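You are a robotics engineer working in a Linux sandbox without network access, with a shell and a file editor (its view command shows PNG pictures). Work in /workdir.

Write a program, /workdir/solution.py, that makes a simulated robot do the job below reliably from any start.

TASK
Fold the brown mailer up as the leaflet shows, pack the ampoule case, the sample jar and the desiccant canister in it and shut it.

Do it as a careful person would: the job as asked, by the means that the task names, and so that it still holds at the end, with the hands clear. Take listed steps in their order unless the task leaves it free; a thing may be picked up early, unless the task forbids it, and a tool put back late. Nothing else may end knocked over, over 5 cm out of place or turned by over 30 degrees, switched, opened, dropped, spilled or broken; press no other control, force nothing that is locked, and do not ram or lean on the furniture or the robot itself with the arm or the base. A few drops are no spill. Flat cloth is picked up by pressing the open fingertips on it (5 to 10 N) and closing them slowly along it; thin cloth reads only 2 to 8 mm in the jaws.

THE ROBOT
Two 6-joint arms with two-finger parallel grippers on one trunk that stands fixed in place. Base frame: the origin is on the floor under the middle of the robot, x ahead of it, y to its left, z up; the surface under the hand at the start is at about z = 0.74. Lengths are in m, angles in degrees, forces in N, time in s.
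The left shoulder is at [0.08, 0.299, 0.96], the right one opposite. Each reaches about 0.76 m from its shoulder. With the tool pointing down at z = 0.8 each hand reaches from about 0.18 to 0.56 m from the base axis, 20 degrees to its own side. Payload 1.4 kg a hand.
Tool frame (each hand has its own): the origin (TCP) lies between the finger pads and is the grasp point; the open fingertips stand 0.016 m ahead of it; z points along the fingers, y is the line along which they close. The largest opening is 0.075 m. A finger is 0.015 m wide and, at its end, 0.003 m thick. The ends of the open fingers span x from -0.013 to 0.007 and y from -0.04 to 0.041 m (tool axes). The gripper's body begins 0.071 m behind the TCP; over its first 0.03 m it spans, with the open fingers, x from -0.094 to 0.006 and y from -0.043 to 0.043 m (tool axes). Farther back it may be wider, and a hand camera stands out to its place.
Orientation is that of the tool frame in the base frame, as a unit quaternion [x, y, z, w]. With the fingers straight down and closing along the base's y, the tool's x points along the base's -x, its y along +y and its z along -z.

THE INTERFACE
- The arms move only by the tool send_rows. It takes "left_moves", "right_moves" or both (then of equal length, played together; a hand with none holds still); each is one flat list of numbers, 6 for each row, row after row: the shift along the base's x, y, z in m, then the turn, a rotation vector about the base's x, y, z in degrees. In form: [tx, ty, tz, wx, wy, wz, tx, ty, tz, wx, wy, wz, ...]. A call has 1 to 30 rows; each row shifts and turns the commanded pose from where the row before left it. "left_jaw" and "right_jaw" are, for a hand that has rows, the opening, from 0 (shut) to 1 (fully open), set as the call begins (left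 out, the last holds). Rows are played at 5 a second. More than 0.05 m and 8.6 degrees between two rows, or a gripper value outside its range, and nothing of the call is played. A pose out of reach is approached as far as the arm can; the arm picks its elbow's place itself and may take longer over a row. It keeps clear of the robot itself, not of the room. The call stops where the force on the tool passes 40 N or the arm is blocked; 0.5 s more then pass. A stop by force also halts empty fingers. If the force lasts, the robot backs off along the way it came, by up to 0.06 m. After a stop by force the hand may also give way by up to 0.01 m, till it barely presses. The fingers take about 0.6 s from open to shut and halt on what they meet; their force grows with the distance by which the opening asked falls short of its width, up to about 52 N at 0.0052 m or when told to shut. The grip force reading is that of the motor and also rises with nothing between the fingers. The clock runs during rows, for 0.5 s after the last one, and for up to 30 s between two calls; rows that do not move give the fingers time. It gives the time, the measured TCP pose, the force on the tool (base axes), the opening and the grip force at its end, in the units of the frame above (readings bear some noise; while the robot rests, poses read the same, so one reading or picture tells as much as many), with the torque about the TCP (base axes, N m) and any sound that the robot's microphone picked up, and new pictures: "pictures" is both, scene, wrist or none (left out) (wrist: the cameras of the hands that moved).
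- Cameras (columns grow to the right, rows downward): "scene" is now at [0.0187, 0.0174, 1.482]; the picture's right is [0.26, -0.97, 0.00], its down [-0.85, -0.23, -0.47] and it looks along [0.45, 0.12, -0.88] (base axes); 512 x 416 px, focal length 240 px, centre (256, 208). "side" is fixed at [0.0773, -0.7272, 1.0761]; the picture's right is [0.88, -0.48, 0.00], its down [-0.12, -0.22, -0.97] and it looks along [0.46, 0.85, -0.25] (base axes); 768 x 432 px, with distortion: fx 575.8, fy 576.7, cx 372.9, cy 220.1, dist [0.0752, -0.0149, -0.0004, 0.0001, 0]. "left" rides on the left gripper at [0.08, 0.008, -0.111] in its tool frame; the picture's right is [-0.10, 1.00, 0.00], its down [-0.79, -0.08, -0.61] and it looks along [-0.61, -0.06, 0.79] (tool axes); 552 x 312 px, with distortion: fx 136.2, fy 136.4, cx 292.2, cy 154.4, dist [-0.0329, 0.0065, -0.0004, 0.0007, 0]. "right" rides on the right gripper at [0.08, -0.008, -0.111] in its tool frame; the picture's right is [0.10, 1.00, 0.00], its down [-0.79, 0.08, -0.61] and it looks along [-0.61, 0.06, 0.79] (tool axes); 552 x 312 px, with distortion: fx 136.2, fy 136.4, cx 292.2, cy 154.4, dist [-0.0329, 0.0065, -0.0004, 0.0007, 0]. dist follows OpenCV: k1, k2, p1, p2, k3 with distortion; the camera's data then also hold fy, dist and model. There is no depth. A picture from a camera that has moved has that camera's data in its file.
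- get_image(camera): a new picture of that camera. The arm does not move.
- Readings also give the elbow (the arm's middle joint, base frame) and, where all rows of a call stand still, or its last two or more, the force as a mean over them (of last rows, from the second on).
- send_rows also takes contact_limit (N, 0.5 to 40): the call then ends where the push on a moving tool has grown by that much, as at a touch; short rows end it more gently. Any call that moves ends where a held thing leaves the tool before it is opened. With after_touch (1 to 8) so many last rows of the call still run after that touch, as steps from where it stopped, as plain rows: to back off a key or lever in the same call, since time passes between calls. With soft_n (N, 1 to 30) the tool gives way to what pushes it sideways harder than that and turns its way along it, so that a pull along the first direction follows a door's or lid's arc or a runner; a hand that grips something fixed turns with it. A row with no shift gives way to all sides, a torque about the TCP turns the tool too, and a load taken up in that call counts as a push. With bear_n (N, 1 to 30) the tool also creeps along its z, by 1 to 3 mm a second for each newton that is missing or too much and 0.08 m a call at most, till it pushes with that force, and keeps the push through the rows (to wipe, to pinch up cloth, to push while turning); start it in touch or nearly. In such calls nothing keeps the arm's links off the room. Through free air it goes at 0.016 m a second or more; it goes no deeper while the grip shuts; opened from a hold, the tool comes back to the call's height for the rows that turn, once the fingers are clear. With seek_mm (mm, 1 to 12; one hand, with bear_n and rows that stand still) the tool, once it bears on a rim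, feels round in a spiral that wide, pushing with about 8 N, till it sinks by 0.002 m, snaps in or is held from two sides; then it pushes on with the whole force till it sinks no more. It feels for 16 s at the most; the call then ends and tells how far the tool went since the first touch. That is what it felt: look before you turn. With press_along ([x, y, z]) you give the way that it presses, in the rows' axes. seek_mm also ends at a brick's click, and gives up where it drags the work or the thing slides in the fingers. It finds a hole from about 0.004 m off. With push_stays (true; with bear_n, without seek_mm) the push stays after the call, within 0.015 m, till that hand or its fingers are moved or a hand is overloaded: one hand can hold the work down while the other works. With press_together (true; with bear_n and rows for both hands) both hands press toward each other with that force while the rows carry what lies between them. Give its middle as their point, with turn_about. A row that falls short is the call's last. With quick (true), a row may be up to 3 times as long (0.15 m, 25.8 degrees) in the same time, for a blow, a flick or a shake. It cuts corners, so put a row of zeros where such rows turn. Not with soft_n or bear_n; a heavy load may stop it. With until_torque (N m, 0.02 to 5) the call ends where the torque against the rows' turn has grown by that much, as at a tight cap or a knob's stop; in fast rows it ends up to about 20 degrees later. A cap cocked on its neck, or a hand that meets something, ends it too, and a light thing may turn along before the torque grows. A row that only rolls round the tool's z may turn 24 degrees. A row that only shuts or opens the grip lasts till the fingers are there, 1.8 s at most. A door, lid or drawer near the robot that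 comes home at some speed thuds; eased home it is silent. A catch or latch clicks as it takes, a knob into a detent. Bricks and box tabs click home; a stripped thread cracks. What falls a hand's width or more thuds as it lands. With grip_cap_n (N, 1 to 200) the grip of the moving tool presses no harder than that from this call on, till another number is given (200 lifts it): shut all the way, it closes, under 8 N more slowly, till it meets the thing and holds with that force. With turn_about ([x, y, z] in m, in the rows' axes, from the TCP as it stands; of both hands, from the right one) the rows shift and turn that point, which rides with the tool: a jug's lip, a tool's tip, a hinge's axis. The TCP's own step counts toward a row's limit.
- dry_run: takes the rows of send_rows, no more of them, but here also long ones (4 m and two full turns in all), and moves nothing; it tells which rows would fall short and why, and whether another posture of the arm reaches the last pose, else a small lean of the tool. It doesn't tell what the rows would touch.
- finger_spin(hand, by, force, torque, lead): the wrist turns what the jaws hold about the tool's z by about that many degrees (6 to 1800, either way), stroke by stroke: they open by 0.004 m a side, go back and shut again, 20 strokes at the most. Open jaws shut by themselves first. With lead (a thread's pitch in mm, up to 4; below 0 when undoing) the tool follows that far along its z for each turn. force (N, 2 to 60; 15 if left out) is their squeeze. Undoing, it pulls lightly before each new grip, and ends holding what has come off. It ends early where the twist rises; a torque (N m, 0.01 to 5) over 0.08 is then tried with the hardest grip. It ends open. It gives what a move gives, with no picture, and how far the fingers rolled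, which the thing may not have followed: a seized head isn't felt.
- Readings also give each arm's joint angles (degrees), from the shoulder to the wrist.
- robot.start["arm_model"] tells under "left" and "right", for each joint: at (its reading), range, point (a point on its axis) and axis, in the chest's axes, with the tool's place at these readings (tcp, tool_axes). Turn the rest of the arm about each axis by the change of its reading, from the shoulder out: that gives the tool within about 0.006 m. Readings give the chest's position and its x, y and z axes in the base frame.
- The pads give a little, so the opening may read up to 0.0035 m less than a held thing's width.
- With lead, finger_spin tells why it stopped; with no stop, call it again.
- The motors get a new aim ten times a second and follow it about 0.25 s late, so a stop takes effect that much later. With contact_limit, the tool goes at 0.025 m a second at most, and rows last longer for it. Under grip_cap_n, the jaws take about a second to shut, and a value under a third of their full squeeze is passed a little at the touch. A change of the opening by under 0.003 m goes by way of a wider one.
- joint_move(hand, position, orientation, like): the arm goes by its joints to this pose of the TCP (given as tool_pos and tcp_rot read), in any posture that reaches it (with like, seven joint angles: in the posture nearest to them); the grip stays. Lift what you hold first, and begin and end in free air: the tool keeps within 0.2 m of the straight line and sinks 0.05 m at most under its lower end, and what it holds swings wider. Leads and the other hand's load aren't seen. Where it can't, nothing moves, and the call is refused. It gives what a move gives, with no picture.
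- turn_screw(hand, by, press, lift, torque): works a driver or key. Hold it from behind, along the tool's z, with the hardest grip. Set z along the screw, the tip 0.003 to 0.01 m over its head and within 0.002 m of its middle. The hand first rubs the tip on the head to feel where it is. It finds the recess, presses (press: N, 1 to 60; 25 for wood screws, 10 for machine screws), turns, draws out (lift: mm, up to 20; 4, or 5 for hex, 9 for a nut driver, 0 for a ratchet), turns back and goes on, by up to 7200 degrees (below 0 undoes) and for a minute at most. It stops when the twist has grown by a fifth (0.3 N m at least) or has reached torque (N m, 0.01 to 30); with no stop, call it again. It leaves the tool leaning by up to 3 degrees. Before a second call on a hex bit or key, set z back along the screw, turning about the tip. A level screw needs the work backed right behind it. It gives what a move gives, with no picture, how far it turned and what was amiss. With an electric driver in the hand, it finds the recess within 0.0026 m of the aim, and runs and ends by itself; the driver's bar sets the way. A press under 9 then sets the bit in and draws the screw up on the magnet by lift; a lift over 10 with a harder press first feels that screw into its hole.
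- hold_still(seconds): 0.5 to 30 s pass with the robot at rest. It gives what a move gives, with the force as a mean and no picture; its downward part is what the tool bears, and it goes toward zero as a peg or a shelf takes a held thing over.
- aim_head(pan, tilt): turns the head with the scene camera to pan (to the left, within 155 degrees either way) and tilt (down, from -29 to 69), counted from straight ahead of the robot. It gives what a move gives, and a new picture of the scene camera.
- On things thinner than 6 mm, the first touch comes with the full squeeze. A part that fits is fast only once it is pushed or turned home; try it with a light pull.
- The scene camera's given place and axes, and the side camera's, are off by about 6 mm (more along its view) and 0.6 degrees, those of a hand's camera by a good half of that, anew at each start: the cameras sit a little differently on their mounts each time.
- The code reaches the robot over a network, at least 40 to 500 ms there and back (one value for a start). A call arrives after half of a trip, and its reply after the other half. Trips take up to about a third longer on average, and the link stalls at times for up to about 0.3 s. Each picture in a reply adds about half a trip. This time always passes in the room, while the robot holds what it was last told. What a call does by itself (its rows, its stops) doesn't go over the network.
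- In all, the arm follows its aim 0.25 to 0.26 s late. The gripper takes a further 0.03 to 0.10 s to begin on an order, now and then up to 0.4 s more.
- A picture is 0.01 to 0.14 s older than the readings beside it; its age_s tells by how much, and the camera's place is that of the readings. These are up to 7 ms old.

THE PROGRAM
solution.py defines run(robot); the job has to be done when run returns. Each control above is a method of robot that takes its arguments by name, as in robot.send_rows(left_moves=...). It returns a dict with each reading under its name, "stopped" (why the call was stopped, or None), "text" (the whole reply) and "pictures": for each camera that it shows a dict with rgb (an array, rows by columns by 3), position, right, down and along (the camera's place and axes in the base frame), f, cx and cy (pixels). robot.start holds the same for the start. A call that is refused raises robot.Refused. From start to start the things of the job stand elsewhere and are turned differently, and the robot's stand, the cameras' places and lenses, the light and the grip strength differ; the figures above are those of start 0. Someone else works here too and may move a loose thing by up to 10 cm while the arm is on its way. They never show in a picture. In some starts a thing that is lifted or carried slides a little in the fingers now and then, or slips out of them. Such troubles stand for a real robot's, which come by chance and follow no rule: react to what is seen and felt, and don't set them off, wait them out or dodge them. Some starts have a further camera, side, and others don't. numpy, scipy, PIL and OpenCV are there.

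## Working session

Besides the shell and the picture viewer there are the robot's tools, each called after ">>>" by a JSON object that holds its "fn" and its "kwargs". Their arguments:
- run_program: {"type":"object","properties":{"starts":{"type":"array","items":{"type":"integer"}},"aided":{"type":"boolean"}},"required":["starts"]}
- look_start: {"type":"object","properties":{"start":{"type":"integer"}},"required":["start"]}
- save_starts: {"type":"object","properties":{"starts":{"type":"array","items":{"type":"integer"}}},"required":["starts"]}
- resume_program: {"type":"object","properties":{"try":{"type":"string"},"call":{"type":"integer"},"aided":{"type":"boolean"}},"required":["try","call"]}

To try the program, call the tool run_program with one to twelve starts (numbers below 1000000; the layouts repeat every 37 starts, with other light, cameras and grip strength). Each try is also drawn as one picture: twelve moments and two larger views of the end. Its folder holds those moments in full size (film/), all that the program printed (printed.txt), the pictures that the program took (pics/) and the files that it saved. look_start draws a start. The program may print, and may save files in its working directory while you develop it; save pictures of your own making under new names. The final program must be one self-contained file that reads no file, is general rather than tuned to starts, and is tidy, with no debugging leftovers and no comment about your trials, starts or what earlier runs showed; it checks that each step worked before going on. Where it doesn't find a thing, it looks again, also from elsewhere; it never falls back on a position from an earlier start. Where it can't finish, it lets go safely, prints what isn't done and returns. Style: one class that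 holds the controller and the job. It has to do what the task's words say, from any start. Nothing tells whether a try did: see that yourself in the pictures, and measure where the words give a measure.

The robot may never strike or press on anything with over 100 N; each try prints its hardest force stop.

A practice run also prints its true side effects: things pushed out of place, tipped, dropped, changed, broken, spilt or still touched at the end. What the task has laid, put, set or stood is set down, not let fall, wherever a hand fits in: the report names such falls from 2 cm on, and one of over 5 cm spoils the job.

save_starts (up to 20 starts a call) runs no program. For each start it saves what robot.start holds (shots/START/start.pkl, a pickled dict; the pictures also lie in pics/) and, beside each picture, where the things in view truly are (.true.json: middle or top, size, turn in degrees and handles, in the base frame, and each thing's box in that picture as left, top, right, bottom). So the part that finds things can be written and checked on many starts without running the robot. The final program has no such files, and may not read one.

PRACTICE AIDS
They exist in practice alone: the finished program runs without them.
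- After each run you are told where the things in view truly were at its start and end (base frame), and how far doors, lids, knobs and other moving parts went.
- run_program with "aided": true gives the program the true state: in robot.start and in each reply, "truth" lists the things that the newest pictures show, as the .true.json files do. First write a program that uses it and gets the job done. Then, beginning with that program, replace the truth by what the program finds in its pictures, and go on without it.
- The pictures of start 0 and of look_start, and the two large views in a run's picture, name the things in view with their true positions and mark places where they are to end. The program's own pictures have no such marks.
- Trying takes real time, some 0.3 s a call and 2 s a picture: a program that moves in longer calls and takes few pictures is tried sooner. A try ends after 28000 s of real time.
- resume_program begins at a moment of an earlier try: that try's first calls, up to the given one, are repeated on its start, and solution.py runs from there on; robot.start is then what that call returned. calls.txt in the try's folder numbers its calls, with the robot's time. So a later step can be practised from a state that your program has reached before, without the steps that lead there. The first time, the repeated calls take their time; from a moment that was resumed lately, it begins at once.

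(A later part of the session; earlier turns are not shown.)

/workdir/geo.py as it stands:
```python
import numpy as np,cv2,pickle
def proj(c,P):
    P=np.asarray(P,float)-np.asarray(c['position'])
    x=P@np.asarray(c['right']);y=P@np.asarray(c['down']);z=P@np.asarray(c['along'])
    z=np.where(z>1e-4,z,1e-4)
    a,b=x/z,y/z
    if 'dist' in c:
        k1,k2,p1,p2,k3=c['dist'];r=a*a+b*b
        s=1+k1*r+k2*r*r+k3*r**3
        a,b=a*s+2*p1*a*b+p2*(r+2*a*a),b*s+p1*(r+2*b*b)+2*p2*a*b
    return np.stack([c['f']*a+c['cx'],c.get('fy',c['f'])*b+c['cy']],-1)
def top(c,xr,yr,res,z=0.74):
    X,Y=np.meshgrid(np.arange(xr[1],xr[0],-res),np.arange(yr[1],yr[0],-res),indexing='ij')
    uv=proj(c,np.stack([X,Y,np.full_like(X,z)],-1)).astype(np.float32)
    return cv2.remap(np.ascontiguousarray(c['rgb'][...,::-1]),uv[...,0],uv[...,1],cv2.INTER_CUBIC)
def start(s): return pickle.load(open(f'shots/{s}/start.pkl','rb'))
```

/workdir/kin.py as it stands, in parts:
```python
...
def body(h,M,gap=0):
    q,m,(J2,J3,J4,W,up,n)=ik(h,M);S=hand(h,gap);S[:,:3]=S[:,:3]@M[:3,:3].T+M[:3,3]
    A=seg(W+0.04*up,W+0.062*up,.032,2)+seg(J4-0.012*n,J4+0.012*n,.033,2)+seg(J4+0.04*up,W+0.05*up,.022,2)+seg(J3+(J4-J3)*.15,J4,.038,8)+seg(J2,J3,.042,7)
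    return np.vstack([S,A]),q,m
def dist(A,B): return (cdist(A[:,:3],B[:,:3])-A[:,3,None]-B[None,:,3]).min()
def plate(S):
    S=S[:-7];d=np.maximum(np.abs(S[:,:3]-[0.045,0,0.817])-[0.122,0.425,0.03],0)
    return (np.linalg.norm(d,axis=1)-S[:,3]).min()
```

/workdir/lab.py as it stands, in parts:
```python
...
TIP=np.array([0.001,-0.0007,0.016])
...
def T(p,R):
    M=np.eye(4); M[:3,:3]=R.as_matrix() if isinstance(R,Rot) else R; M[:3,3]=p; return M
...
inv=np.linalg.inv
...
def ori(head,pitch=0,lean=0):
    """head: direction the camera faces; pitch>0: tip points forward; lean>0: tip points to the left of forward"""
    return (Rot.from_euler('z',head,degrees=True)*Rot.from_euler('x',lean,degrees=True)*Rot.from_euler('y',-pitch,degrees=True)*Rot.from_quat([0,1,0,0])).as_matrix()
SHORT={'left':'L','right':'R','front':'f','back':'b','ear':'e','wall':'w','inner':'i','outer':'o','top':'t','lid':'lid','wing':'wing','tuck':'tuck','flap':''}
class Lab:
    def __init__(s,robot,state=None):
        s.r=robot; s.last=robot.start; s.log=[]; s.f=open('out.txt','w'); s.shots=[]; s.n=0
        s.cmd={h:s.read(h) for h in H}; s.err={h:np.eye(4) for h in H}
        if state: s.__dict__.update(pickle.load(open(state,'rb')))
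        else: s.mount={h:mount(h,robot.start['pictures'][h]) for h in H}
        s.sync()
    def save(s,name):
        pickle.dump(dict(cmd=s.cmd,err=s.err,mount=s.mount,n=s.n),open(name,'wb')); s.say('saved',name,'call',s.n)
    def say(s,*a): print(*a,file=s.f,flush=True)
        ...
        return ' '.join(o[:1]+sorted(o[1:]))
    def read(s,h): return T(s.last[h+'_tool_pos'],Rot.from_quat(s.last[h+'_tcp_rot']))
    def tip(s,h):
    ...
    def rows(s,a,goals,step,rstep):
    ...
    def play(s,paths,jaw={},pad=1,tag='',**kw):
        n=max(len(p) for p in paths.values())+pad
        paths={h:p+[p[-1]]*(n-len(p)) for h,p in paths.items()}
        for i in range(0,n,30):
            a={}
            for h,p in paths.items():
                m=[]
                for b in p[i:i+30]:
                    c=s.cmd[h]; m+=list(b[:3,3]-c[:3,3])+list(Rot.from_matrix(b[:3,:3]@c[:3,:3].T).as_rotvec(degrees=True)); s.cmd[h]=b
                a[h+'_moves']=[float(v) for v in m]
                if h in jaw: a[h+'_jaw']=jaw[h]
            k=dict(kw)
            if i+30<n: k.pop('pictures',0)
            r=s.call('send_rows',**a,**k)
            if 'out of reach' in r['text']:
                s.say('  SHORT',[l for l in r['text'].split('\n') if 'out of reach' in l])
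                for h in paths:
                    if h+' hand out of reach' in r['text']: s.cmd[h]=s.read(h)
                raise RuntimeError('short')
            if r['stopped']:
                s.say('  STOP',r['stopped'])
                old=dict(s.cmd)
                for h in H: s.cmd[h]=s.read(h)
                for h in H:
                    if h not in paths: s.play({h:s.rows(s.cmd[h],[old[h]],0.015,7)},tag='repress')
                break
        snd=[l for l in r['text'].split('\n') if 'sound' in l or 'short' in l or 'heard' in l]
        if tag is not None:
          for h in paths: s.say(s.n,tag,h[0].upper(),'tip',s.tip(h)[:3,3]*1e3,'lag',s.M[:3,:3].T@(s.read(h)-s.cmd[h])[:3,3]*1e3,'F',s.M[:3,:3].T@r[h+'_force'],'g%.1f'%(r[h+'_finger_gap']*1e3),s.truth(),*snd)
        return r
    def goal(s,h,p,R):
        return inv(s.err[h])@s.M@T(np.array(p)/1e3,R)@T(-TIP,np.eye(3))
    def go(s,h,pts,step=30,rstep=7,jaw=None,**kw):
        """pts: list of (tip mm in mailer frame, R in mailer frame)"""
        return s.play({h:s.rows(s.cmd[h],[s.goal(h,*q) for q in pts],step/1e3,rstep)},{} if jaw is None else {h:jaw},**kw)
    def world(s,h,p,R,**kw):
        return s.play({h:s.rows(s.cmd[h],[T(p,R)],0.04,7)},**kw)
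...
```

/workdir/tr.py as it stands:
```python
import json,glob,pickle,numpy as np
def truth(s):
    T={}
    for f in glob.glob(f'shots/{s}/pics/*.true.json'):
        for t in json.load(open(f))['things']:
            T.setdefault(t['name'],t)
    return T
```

View /workdir/v/a.png

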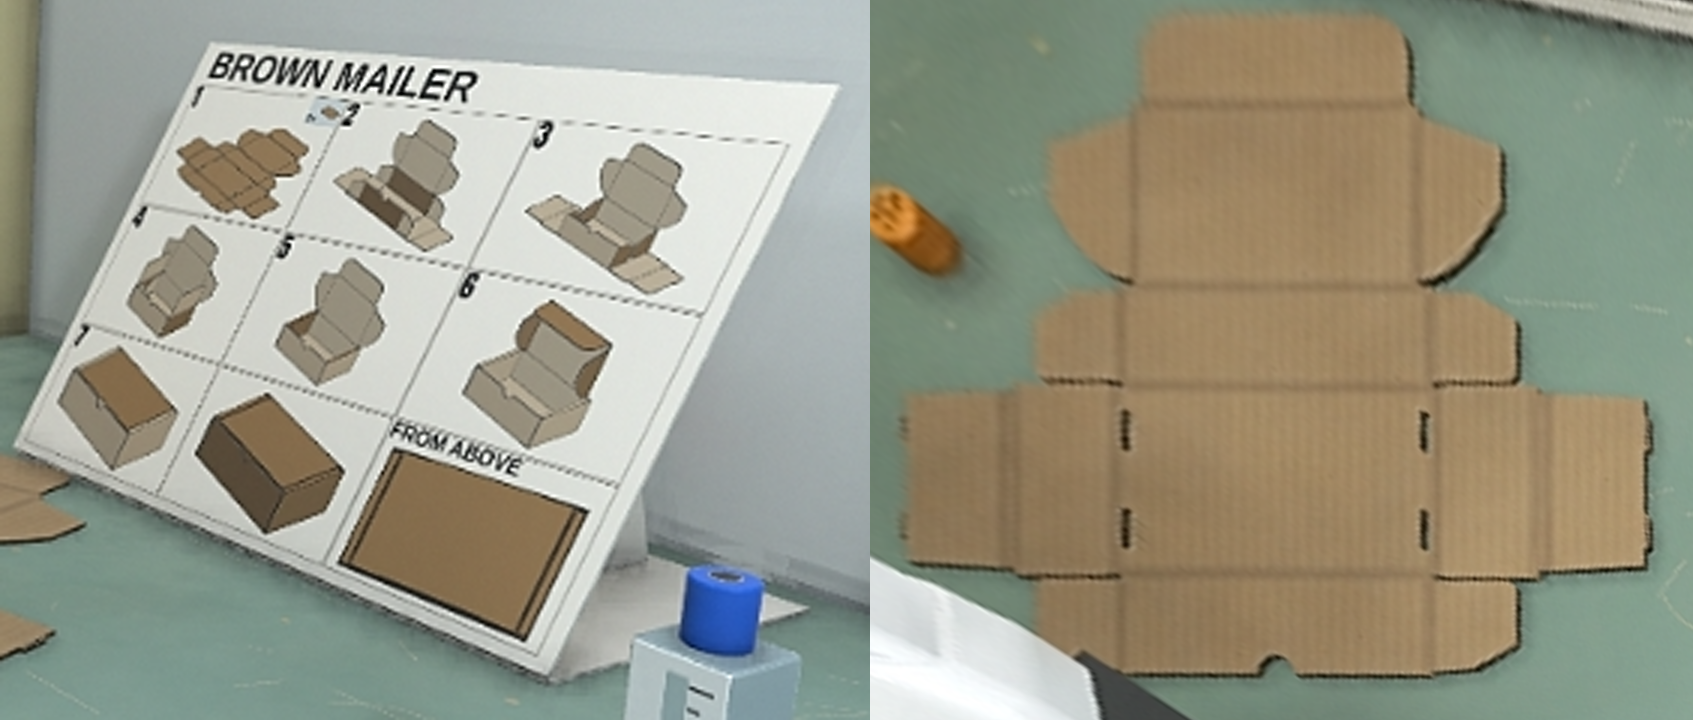

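```bash
cd /workdir
cat > box.py <<'EOF'
import numpy as np
from scipy.spatial.transform import Rotation as Rot
def sym(h): return h+[(-u,v) for u,v in h[::-1] if u]
PAN={'base':(None,None,None,sym([(93.3,-54),(93.3,54)])),
 'fw':('base',(0,-54),(-1,0),sym([(90,-111.3),(90,-54)])),
 'bw':('base',(0,54),(1,0),sym([(90,54),(90,112.2)])),
 'lid':('bw',(0,112.2),(1,0),sym([(82,112.2),(82,216.8)])),
 'tuck':('lid',(0,216.8),(1,0),sym([(77,216.8),(77,250),(72,262.5),(59,268)]))}
for n,s in(('R',1),('L',-1)):
    for k,par,u,P in(('fe','fw',90,[(90,-109.5),(118,-108.5),(138,-94),(138,-60),(135,-57),(90,-56.5)]),('be','bw',90,[(90,56.5),(135,57),(138,60),(138,94),(118,108.5),(90,109.5)]),
        ('wing','lid',82,[(82,113),(96,118),(110,130),(121,146),(130,165),(130,193),(82,209)]),('ow','base',93.3,[(93.3,-56),(151.3,-54.5),(151.3,54.5),(93.3,56)]),
        ('wt',n+'ow',151.3,[(151.3,-51.5),(158,-51),(158,51),(151.3,51.5)]),('iw',n+'wt',158,[(158,-51),(213.5,-48.5),(213.5,48.5),(158,51)])):
        PAN[n+k]=(par,(s*u,0),(0,-s),[(s*a,b) for a,b in P[::s]])
def frames(ang):
    F={}
    for k,(par,p,a,_) in PAN.items():
        M=np.eye(4)
        if par:
            R=Rot.from_rotvec(np.r_[a,0]*np.radians(ang.get(k,0))).as_matrix(); p=np.r_[p,1.5]
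            M[:3,:3]=R; M[:3,3]=p-R@p; M=F[par]@M
        F[k]=M
    return F
def polys(ang):
    F=frames(ang)
    return {k:np.c_[np.array(v[3]),np.full(len(v[3]),1.5)]@F[k][:3,:3].T+F[k][:3,3] for k,v in PAN.items()}
def clear(S,ang):
    """least distance from spheres (mm, mailer frame) to each panel"""
    F=frames(ang);o={}
    for k,v in PAN.items():
        Q=(S[:,:3]-F[k][:3,3])@F[k][:3,:3]; P=np.array(v[3],float); E=np.roll(P,-1,0)-P
        d=Q[:,None,:2]-P; t=np.clip((d*E).sum(2)/(E*E).sum(1),0,1); e=np.linalg.norm(d-t[...,None]*E,axis=2).min(1)
        e[((E[:,0]*d[...,1]-E[:,1]*d[...,0])>=0).all(1)]=0
        o[k]=(np.hypot(e,Q[:,2]-1.5)-1.5-S[:,3]).min()
    return o
EOF
cat > mock.py <<'EOF'
import sys,pickle,importlib,numpy as np,lab,kin,box
from lab import *
from geo import start
from tr import truth
class Mock:
    mock=True
    def __init__(s,st):
        s.start=st; s.P={h:T(st[h+'_tool_pos'],Rot.from_quat(st[h+'_tcp_rot'])) for h in H}; s.g={h:st[h+'_finger_gap'] for h in H}; s.t=0; s.L=None
    def rep(s,note=''):
        r=dict(s.start); r.update(stopped=None,text=note,pictures={},time=s.t)
        for h in H: r.update({h+'_tool_pos':s.P[h][:3,3].copy(),h+'_tcp_rot':Rot.from_matrix(s.P[h][:3,:3]).as_quat(),h+'_finger_gap':s.g[h]})
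        return r
    def send_rows(s,**k):
        m={h:np.reshape(k[h+'_moves'],(-1,6)) for h in H if h+'_moves' in k}; w={}
        for h in m: s.g[h]=k.get(h+'_jaw',s.g[h]/.075)*.075
        def low(n,v): w[n]=min(w.get(n,1e9),v)
        for i in range(len(list(m.values())[0])):
            s.t+=0.2
            for h in m:
                if np.linalg.norm(m[h][i,:3])>0.05 or np.linalg.norm(m[h][i,3:])>8.6: print('ROW TOO LONG')
                s.P[h]=T(s.P[h][:3,3]+m[h][i,:3],Rot.from_rotvec(m[h][i,3:],degrees=True).as_matrix()@s.P[h][:3,:3])
            B={h:kin.body(h,s.P[h],s.g[h]) for h in H}; low('arms',kin.dist(B['left'][0],B['right'][0])*1e3)
            for h in m:
                S,q,mg=B[h]; low(h[0]+'reach',mg*1e3); low(h[0]+'lim',np.minimum(q-kin.LO,kin.HI-q).min()); low(h[0]+'plate',kin.plate(S)*1e3)
                far=np.linalg.norm(S[:,:3]-s.P[h][:3,3],axis=1)>0.065; low(h[0]+'table',(S[far,2]-S[far,3]-0.74).min()*1e3)
                if s.L.ang is not None:
                    S=s.P[h]; S=kin.body(h,S,s.g[h])[0]; Mi=inv(s.L.M)@s.L.err[h]; S=np.c_[S[:,:3]@Mi[:3,:3].T+Mi[:3,3],S[:,3]]*1e3
                    for n,v in box.clear(S,s.L.ang).items():
                        if v<4: low(h[0]+':'+n,v)
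        s.t+=0.6
        return s.rep('short: '+' '.join('%s=%.0f'%kv for kv in w.items() if kv[1]<(45 if kv[0]=='arms' else 20)))
    def hold_still(s,seconds): s.t+=seconds; return s.rep()
    def __getattr__(s,n): return lambda **k:s.rep()
import exp
if exp.STATE: st=pickle.load(open(exp.STATE,'rb'))['last']
else: st=start(int(sys.argv[1])); st['truth']=list(truth(int(sys.argv[1])).values())
class ML(Lab):
    def calib(s,*a,**k): pass
    def snap(s,*a,**k): pass
    def save(s,*a): pass
    def truth(s): return ''
    def say(s,*a):
        if 'tip' in a: print(a[0],a[1],a[2],a[4],*[x[7:] for x in a if isinstance(x,str) and x.startswith('short')])
r=Mock(st); L=ML(r,exp.STATE); r.L=L; L.ang=getattr(exp,'ANG',None)
for h in H: r.P[h]=L.cmd[h].copy()
exp.main(L); print('time',r.t)
EOF
python - <<'EOF'
import re
s=open('/workdir/lab.py').read()
s=s.replace("pickle.dump(dict(cmd=s.cmd,err=s.err,mount=s.mount,n=s.n),open(name,'wb'))","pickle.dump(dict(cmd=s.cmd,err=s.err,mount=s.mount,n=s.n,last={k:v for k,v in s.last.items() if k!='pictures'}),open(name,'wb'))")
s=s.replace("        if state: s.__dict__.update(pickle.load(open(state,'rb')))\n","        s.ang=None\n        if state: s.__dict__.update(pickle.load(open(state,'rb'))); s.last=robot.start\n")
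s=s.replace("    def world(s,h","""    def both(s,pl,pr,step=30,rstep=7,jaw={},**kw):
        return s.play({h:s.rows(s.cmd[h],[s.goal(h,*q) for q in p],step/1e3,rstep) for h,p in zip(H,(pl,pr))},jaw,**kw)
    def world(s,h""")
s=s.replace("class Lab:","""def low(p,R,g):
    \"\"\"centre tip pose such that the lower finger's inner tip corner is at p\"\"\"
    y=R[:,1]*np.sign(R[2,1]); return (np.array(p)+y*g/2,R)
class Lab:""")
open('/workdir/lab.py','w').write(s)
EOF
cat > exp.py <<'EOF'
from lab import *
STATE=None
U=30
def fw(a,r,t=0):
    a=np.radians(a); return (U,-54-r*np.cos(a)-t*np.sin(a),1.5+r*np.sin(a)-t*np.cos(a))
def bw(a,r,t=0):
    p=fw(a,r,t); return (p[0],-p[1],p[2])
def main(L):
    Rr=ori(180,0,45); Rl=ori(180,0,-45); g=12
    L.both([((U,-119,140),Rl),((U,-119,50),Rl)],[((U,40,140),Rr),((U,18,50),Rr)],step=40,pad=2,pictures='wrist')
    L.calib('left'); L.calib('right')
    L.both([low((U,-120,15),Rl,g)],[((U,18,15),Rr),((U,18,-22),Rr)],step=15,jaw=dict(left=g/75,right=0),tag='press')
    L.go('left',[low((U,-120,-4),Rl,g)],step=10,tag='down')
    L.go('left',[low((U,-98,-4),Rl,g)],step=6,tag='in')
    L.go('left',[low(fw(a,44),Rl,g) for a in(10,20,30,40,50)],step=8,tag='lift')
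    L.snap(at=(0,-60,30))
    L.go('left',[low(fw(45,75),Rl,g),((U,-130,15),Rl)],step=20,tag='off')
    L.save('/workdir/s3.pkl')
    L.snap('left')
    L.go('left',[((U,-122,2),Rl),((U,-103,2),Rl)],step=12,jaw=0,tag='under')
    L.go('left',[(fw(a,42,4),Rl) for a in range(20,171,15)],step=20,tag='fold')
    L.go('left',[((U,-18,-18),Rl)],step=12,tag='flat')
    L.snap(at=(0,-60,30))
    L.go('right',[((U,25,40),Rr),((U,278,40),Rr)],step=40,pictures='wrist',tag='over')
    L.go('right',[low((U,277,15),Rr,g),low((U,277,-4),Rr,g)],step=12,jaw=g/75,tag='down')
    L.go('right',[low((U,255,-4),Rr,g)],step=6,tag='in')
    L.go('right',[low((U,216.8+38*np.cos(a),1.5+38*np.sin(a)),Rr,g) for a in np.radians([10,20,30,40,50])],step=8,tag='lift')
    L.snap(at=(0,150,30))
    L.go('right',[low((U,275,50),Rr,g),((U,287,15),Rr)],step=20,tag='off')
    L.save('/workdir/s4.pkl')
    L.snap('right'); L.snap(at=(0,150,30))
EOF
python mock.py 36; cat solution.py
```

```text
1  L [  30. -119.   50.] llim=13 rlim=20
1  R [30. 18. 50.] llim=13 rlim=20
2 press L [  30.  -115.8   19.2] rtable=14
2 press R [ 30.  18. -22.] rtable=14
3 down L [  30.  -115.8    0.2] 
4 in L [ 30.  -93.8   0.2] 
5 lift L [ 30.  -78.   39.4] 
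6 off L [  30. -130.   15.] 
7 under L [  30. -103.    2.] 
8 fold L [ 30.  -13.3  12.7] arms=43
9 flat L [ 30. -18. -18.] arms=34 ltable=17
10 over R [ 30. 278.  40.] 
11 down R [ 30.  272.8   0.2] 
12 in R [ 30.  250.8   0.2] 
13 lift R [ 30.  237.   34.9] 
14 off R [ 30. 287.  15.] 
time 27.199999999999964
import sys; sys.path.insert(0,'/workdir')
import traceback
from lab import Lab
import exp
def run(robot):
    L=Lab(robot,exp.STATE)
    try: exp.main(L)
    except Exception: L.say(traceback.format_exc())
    L.done()
```

>>> {"fn": "run_program", "kwargs": {"starts": [36], "aided": true}}

```text
start 36: the program ran to its end; ended at 28 s after 20 calls; force stops 0; side effects: sample box is still touched; picture: runs/013_start36/film.png
truly, at the start (base frame, m): brown mailer middle [0.416, 0.098, 0.741], turned -179.0 degrees; ampoule case middle [0.468, -0.249, 0.749], turned -117.0 degrees; brown mailer inside top [0.416, 0.094, 0.743], turned -179.0 degrees; sample jar middle [0.409, 0.336, 0.752], turned 157.0 degrees; desiccant canister middle [0.53, 0.244, 0.748], turned 15.0 degrees; brown mailer right lid wing middle [0.314, -0.068, 0.741], turned to 0.0 degrees (shut 90.0, open 0.0); brown mailer lid middle [0.417, -0.067, 0.741], turned to -0.0 degrees (shut 90.0, open 0.0); brown mailer tuck flap middle [0.418, -0.144, 0.741], turned to -0.0 degrees (shut 90.0, open 0.0); brown mailer right back ear middle [0.303, 0.015, 0.741], turned to 0.0 degrees (shut 90.0, open 0.0); brown mailer back wall middle [0.416, 0.015, 0.741], turned to -0.0 degrees (shut 90.0, open 0.0); brown mailer right front ear middle [0.301, 0.178, 0.741], turned to -0.0 degrees (shut 90.0, open 0.0); brown mailer right outer wall middle [0.293, 0.097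, 0.741], turned to -0.0 degrees (shut 90.0, open 0.0); brown mailer right wall top middle [0.261, 0.096, 0.741], turned to -0.0 degrees (shut 90.0, open 0.0); brown mailer right inner wall middle [0.229, 0.096, 0.741], turned to -0.0 degrees (shut 90.0, open 0.0); brown mailer left lid wing middle [0.52, -0.066, 0.741], turned to 0.0 degrees (shut 90.0, open 0.0); brown mailer front wall middle [0.415, 0.18, 0.741], turned to 0.0 degrees (shut 90.0, open 0.0)
truly, at the end (base frame, m): brown mailer middle [0.416, 0.09, 0.741], turned -178.0 degrees; ampoule case middle [0.468, -0.249, 0.749], turned -117.0 degrees; brown mailer inside top [0.416, 0.086, 0.743], turned -178.0 degrees; sample jar middle [0.409, 0.336, 0.752], turned 157.0 degrees; desiccant canister middle [0.53, 0.244, 0.748], turned 15.0 degrees; brown mailer front wall middle [0.413, 0.172, 0.742], turned to 1.2 degrees (shut 90.0, open 0.0); brown mailer tuck flap middle [0.423, -0.152, 0.741], turned to 0.0 degrees (shut 90.0, open 0.0); brown mailer right front ear middle [0.3, 0.168, 0.742], turned to 0.0 degrees (shut 90.0, open 0.0); brown mailer right outer wall middle [0.293, 0.086, 0.742], turned to 0.0 degrees (shut 90.0, open 0.0); brown mailer back wall middle [0.418, 0.007, 0.742], turned to 0.0 degrees (shut 90.0, open 0.0); brown mailer lid middle [0.421, -0.075, 0.742], turned to -0.0 degrees (shut 90.0, open 0.0); brown mailer right wall top middle [0.261, 0.085, 0.742], turned to -0.0 degrees (shut 90.0, open 0.0); brown mailer right lid wing middle [0.318, -0.078, 0.742], turned to 0.0 degrees (shut 90.0, open 0.0); brown mailer right back ear middle [0.305, 0.005, 0.742], turned to 0.0 degrees (shut 90.0, open 0.0); brown mailer left front ear middle [0.527, 0.175, 0.742], turned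 to 0.0 degrees (shut 90.0, open 0.0); brown mailer right inner wall middle [0.229, 0.084, 0.742], turned to -0.0 degrees (shut 90.0, open 0.0)
truly, parts that move: brown mailer right lid wing turns from 90 (shut) to 0 (open) degrees: 0 at the start, 0 to 0 on the way, 0 at the end; brown mailer lid turns from 90 (shut) to 0 (open) degrees: -0 at the start, -0 to -0 on the way, -0 at the end; brown mailer tuck flap turns from 90 (shut) to 0 (open) degrees: -0 at the start, -0 to -0 on the way, 0 at the end; brown mailer right back ear turns from 90 (shut) to 0 (open) degrees: 0 at the start, 0 to 0 on the way, 0 at the end; brown mailer back wall turns from 90 (shut) to 0 (open) degrees: -0 at the start, -0 to -0 on the way, 0 at the end; brown mailer right front ear turns from 90 (shut) to 0 (open) degrees: -0 at the start, -0 to -0 on the way, 0 at the end; brown mailer right outer wall turns from 90 (shut) to 0 (open) degrees: -0 at the start, -0 to -0 on the way, 0 at the end; brown mailer right wall top turns from 90 (shut) to 0 (open) degrees: -0 at the start, -0 to -0 on the way, -0 at the end
```

```bash
cd /workdir && cat v/last.txt
```

```text
1  L tip [  28.5 -119.6   54.7] lag [-1.6 -0.5  4.9] F [1.7 1.5 2.5] g75.1 M[0.416, 0.098, 0.741] -179/0
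1  R tip [32.  20.1 52.5] lag [2.  2.1 2.5] F [0.5 0.1 1.9] g74.8 M[0.416, 0.098, 0.741] -179/0
calib left 271 0.15 [1.2 2.4 2.6] [-1.1 -2.2  1.5]
calib right 150 0.15 [ 7.3 -8.  -9. ] [-2.5  0.4  1.3]
2 press L tip [  29.9 -116.9   24.3] lag [-0.2 -1.1  5. ] F [2.9 0.5 2.1] g11.4 M[0.416, 0.101, 0.741] -180/0
2 press R tip [22.3  8.9  2.6] lag [-7.5 -7.2 24.3] F [2.1 2.9 5.8] g0.0 M[0.416, 0.101, 0.741] -180/0
3 down L tip [  30.2 -116.2    6.7] lag [ 0.  -0.5  6.3] F [ 1.8 -0.6  2.3] g11.4 M[0.416, 0.101, 0.741] -180/0
4 in L tip [  25.3 -103.8    6.3] lag [-4.9 -9.8  6.1] F [-1.9 -6.4  3.6] g11.3 M[0.417, 0.097, 0.741] -180/0
5 lift L tip [ 30.9 -80.4  32.2] lag [ 1.1 -2.4 -7. ] F [-2.5 -0.9 -1.5] g11.4 M[0.416, 0.092, 0.741] -179/0 fw=1
7 off L tip [  32.8 -127.9   19.1] lag [2.6 2.1 4.1] F [2.4 1.1 1.9] g11.4 M[0.416, 0.092, 0.741] -179/0 fw=1
saved /workdir/s3.pkl call 7
9 under L tip [  29.2 -104.5    1.9] lag [-0.8 -1.4  0. ] F [-0.2 -1.7  0. ] g0.0 M[0.416, 0.092, 0.741] -179/0 fw=1
10 fold L tip [ 26.2 -16.2  17. ] lag [-3.9 -2.6  4.2] F [ 0.7 -0.6  1.8] g0.0 M[0.416, 0.089, 0.741] -178/0 fw=1
11 flat L tip [ 27.  -11.    3.4] lag [-3.6  7.  20.4] F [ 2.  -0.8  6.9] g0.0 M[0.416, 0.089, 0.741] -178/0 fw=1
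13 over R tip [ 31.6 277.3  40.9] lag [ 1.6 -0.8  1.1] F [ 1.4 -0.6 -0.1] g0.0 M[0.416, 0.089, 0.741] -178/0 fw=1
14 down R tip [ 29.  271.2  11.1] lag [-0.8 -0.8 10.8] F [ 2.2 -0.   4.8] g12.1 M[0.416, 0.089, 0.741] -178/0 fw=1
15 in R tip [ 25.5 249.3  11.1] lag [-4.3 -0.6 10.7] F [-0.2  1.4  2.5] g12.1 M[0.416, 0.09, 0.741] -178/0 fw=1
16 lift R tip [ 28.7 239.1  30.2] lag [-1.3  2.  -4.8] F [-3.1  0.1 -1.8] g12.2 M[0.416, 0.09, 0.741] -178/0 fw=1
18 off R tip [ 31.9 286.2  17.5] lag [ 1.9 -0.7  2.4] F [ 2.2 -1.9  2.2] g12.2 M[0.416, 0.09, 0.741] -178/0 fw=1
saved /workdir/s4.pkl call 18
```

View /workdir/v/last.png

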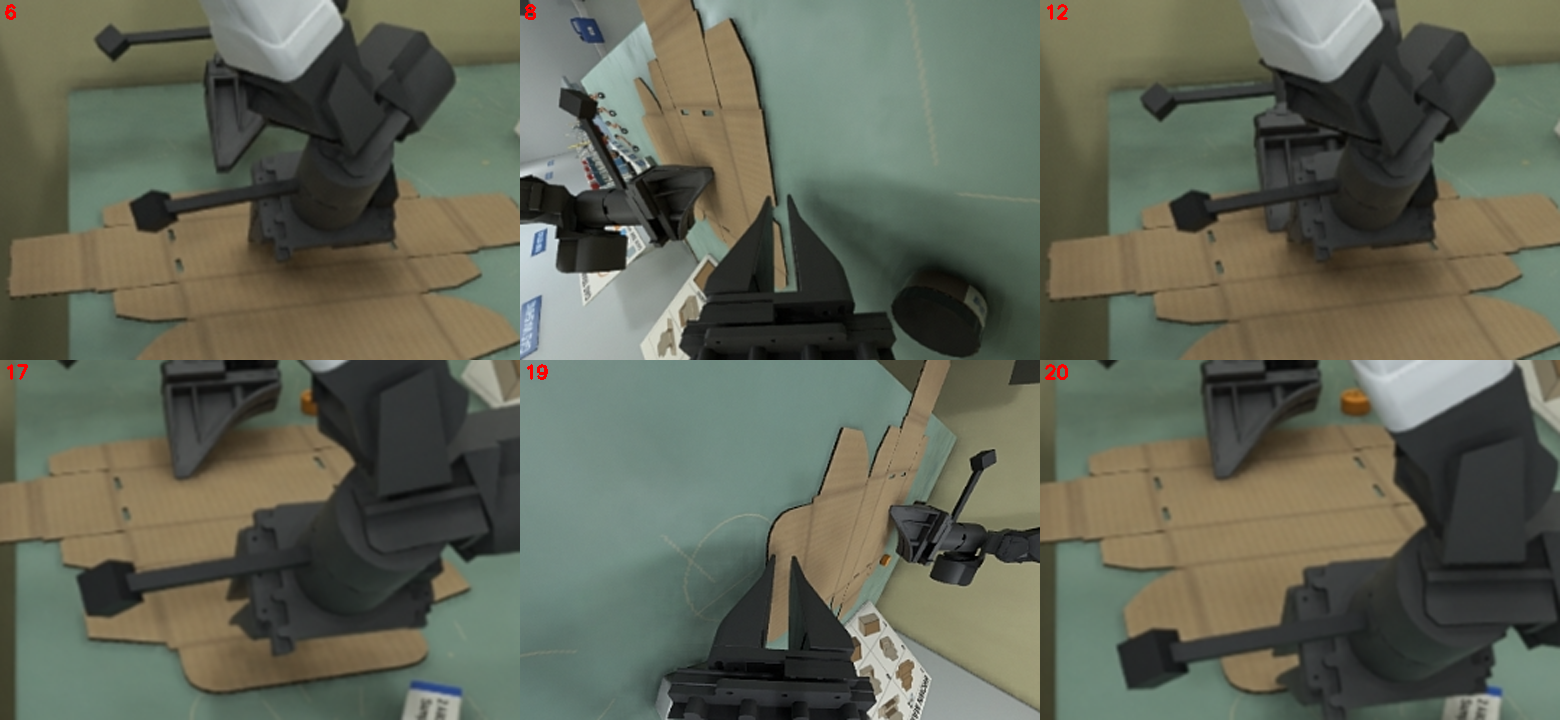

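```bash
cd /workdir
cat > id1.py <<'EOF'
import glob,pickle,numpy as np,kin
from lab import *
np.set_printoptions(precision=2,suppress=True,linewidth=200)
D=[]
for f in sorted(glob.glob('runs/*/log.pkl')):
    for e in pickle.load(open(f,'rb')):
        if len(e)<4: continue
        n,kw,cmd,r=e
        if 'time' not in r or r['stopped'] or 'out of reach' in r['text']: continue
        for h in H:
            if h+'_moves' not in kw: continue
            M=T(r[h+'_tool_pos'],Rot.from_quat(r[h+'_tcp_rot']))
            q=kin.ik(h,M)[0]; qc=kin.ik(h,cmd[h])[0]; _,P,A=kin.fk(h,q)
            tau=(np.cross(A,M[:3,3]-P)@r[h+'_force'])+A@r[h+'_wrist_torque']
            D.append(np.r_[int(f[5:8]),h=='left',qc-q,tau,q])
D=np.array(D);print(D.shape)
import matplotlib; matplotlib.use('Agg'); import matplotlib.pyplot as plt
fig,ax=plt.subplots(2,3,figsize=(15,8))
for j in range(6):
    a=ax.flat[j]; a.scatter(D[:,2+j],D[:,8+j],c=D[:,0]+20*D[:,1],s=10,cmap='jet'); a.grid(); a.set_title(str(j+1))
    print(j,np.polyfit(np.radians(D[:,2+j]),D[:,8+j],1))
plt.tight_layout(); plt.savefig('v/a.png',dpi=80)
EOF
python id1.py
```

```text
Traceback (most recent call last):
  File "/workdir/id1.py", line 8, in <module>
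    n,kw,cmd,r=e
    ^^^^^^^^^^
ValueError: too many values to unpack (expected 4)
```

```bash
cd /workdir && sed -i 's/if len(e)<4: continue/if not isinstance(e,tuple) or len(e)!=4: continue/' id1.py && python id1.py
```

```text
(152, 20)Traceback (most recent call last):
  File "/workdir/id1.py", line 17, in <module>
    import matplotlib; matplotlib.use('Agg'); import matplotlib.pyplot as plt
    ^^^^^^^^^^^^^^^^^
ModuleNotFoundError: No module named 'matplotlib'
```

```bash
cd /workdir && cat > plot.py <<'EOF'
import cv2,numpy as np
COL=[(200,0,0),(0,0,220),(0,150,0),(0,140,220),(180,0,180),(150,150,0),(0,0,0),(120,120,120)]
def scatter(x,y,c=None,title='',w=480,h=340,line=False):
    im=np.full((h,w,3),255,np.uint8);x=np.asarray(x,float);y=np.asarray(y,float)
    def ax(v):
        lo,hi=v.min(),v.max();m=(hi-lo)*.05+1e-9;s=10**np.floor(np.log10((hi-lo+1e-9)/4));s*=[k for k in(1,2,5,10) if (hi-lo)/s/k<=9][0]
        return lo-m,hi+m,np.arange(np.ceil(lo/s)*s,hi,s)
    x0,x1,tx=ax(x);y0,y1,ty=ax(y);X=lambda v:int(40+(v-x0)/(x1-x0)*(w-45));Y=lambda v:int(h-20-(v-y0)/(y1-y0)*(h-25))
    for t in tx: cv2.line(im,(X(t),0),(X(t),h-20),(215,)*3); cv2.putText(im,'%g'%round(t,6),(X(t)-10,h-5),0,.4,(0,0,0))
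    for t in ty: cv2.line(im,(40,Y(t)),(w,Y(t)),(215,)*3); cv2.putText(im,'%g'%round(t,6),(0,Y(t)+4),0,.4,(0,0,0))
    for i in range(len(x)):
        k=COL[int(c[i])%8 if c is not None else 0]; cv2.circle(im,(X(x[i]),Y(y[i])),2,k,-1)
        if line and i and (c is None or c[i]==c[i-1]): cv2.line(im,(X(x[i-1]),Y(y[i-1])),(X(x[i]),Y(y[i])),k)
    cv2.putText(im,title,(50,18),0,.55,(0,0,0),1); return im
def grid(ims,n=3,f='/workdir/v/a.png'):
    ims=ims+[ims[0]*0+255]*(-len(ims)%n); cv2.imwrite(f,np.vstack([np.hstack(ims[i:i+n]) for i in range(0,len(ims),n)]))
EOF
sed -i '/import matplotlib/,$d' id1.py && cat >> id1.py <<'EOF'
from plot import *
grid([scatter(D[:,2+j],D[:,8+j],(D[:,0]==13)*2+D[:,1],str(j+1)) for j in range(6)])
for j in range(6): print(j,np.polyfit(np.radians(D[:,2+j]),D[:,8+j],1))
EOF
python id1.py
```

```text
(152, 20)
0 [-66.52  -0.08]
1 [-35.63  -0.14]
2 [-62.99  -0.13]
3 [-8.72  0.05]
4 [-13.65  -0.01]
5 [-6.91  0.  ]
```

View /workdir/v/a.png

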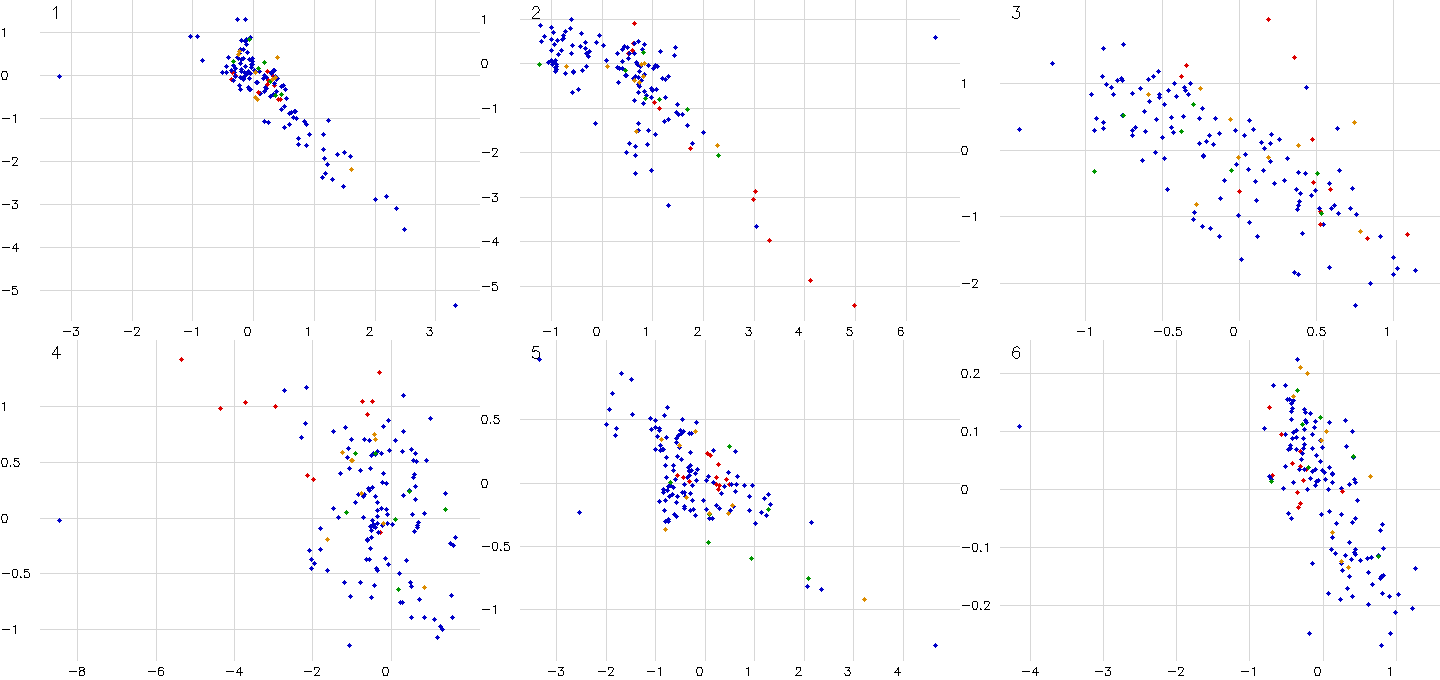

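```bash
cd /workdir && cat > exp.py <<'EOF'
from lab import *
import kin
STATE=None
def main(L):
    rng=np.random.default_rng(3); c=L.M[:3,3]
    def ok(path):
        for l,r in path:
            B=[kin.body(h,M,0.075) for h,M in zip(H,(l,r))]
            if kin.dist(B[0][0],B[1][0])<0.06: return False
            for S,q,m in B:
                if m<0.03 or np.minimum(q-kin.LO,kin.HI-q).min()<6 or kin.plate(S)<0.03 or (S[:,2]-S[:,3]).min()<0.775 or (S[:,0]+S[:,3]).max()>0.6 or (S[:,1]+S[:,3])[S[:,2]<1].max()>0.43 or (S[:,1]-S[:,3])[S[:,2]<1].min()<-0.37: return False
        return True
    n=0
    while n<14:
        G=[]
        for h,sg in zip(H,(1,-1)):
            p=np.array([rng.uniform(0.3,0.48),c[1]+sg*rng.uniform(-0.03,0.24),rng.choice([0.8,0.8,0.85,0.92])])
            R=ori(-sg*rng.uniform(-20,90),rng.uniform(-10,35),-sg*rng.uniform(-20,55))
            G.append(T(p-R@TIP,R))
        if not ok([G]): continue
        P=[L.rows(L.cmd[h],[g],0.035,7) for h,g in zip(H,G)]; m=max(map(len,P)); P=[p+[p[-1]]*(m-len(p)) for p in P]
        if not ok(list(zip(*P))[::2]): continue
        L.play(dict(zip(H,P)),pad=2,pictures='wrist',tag='c'); n+=1
EOF
time python mock.py 8 | tail -5
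```

```text
13 c L [-74.5  32.5  60. ] 
13 c R [ 94.4 -86.4  60. ] 
14 c L [-148.4   56.4  110. ] 
14 c R [175.9 -68.3 110. ] 
time 42.60000000000006
real	0m3.749s
user	0m3.789s
sys	0m0.137s
```

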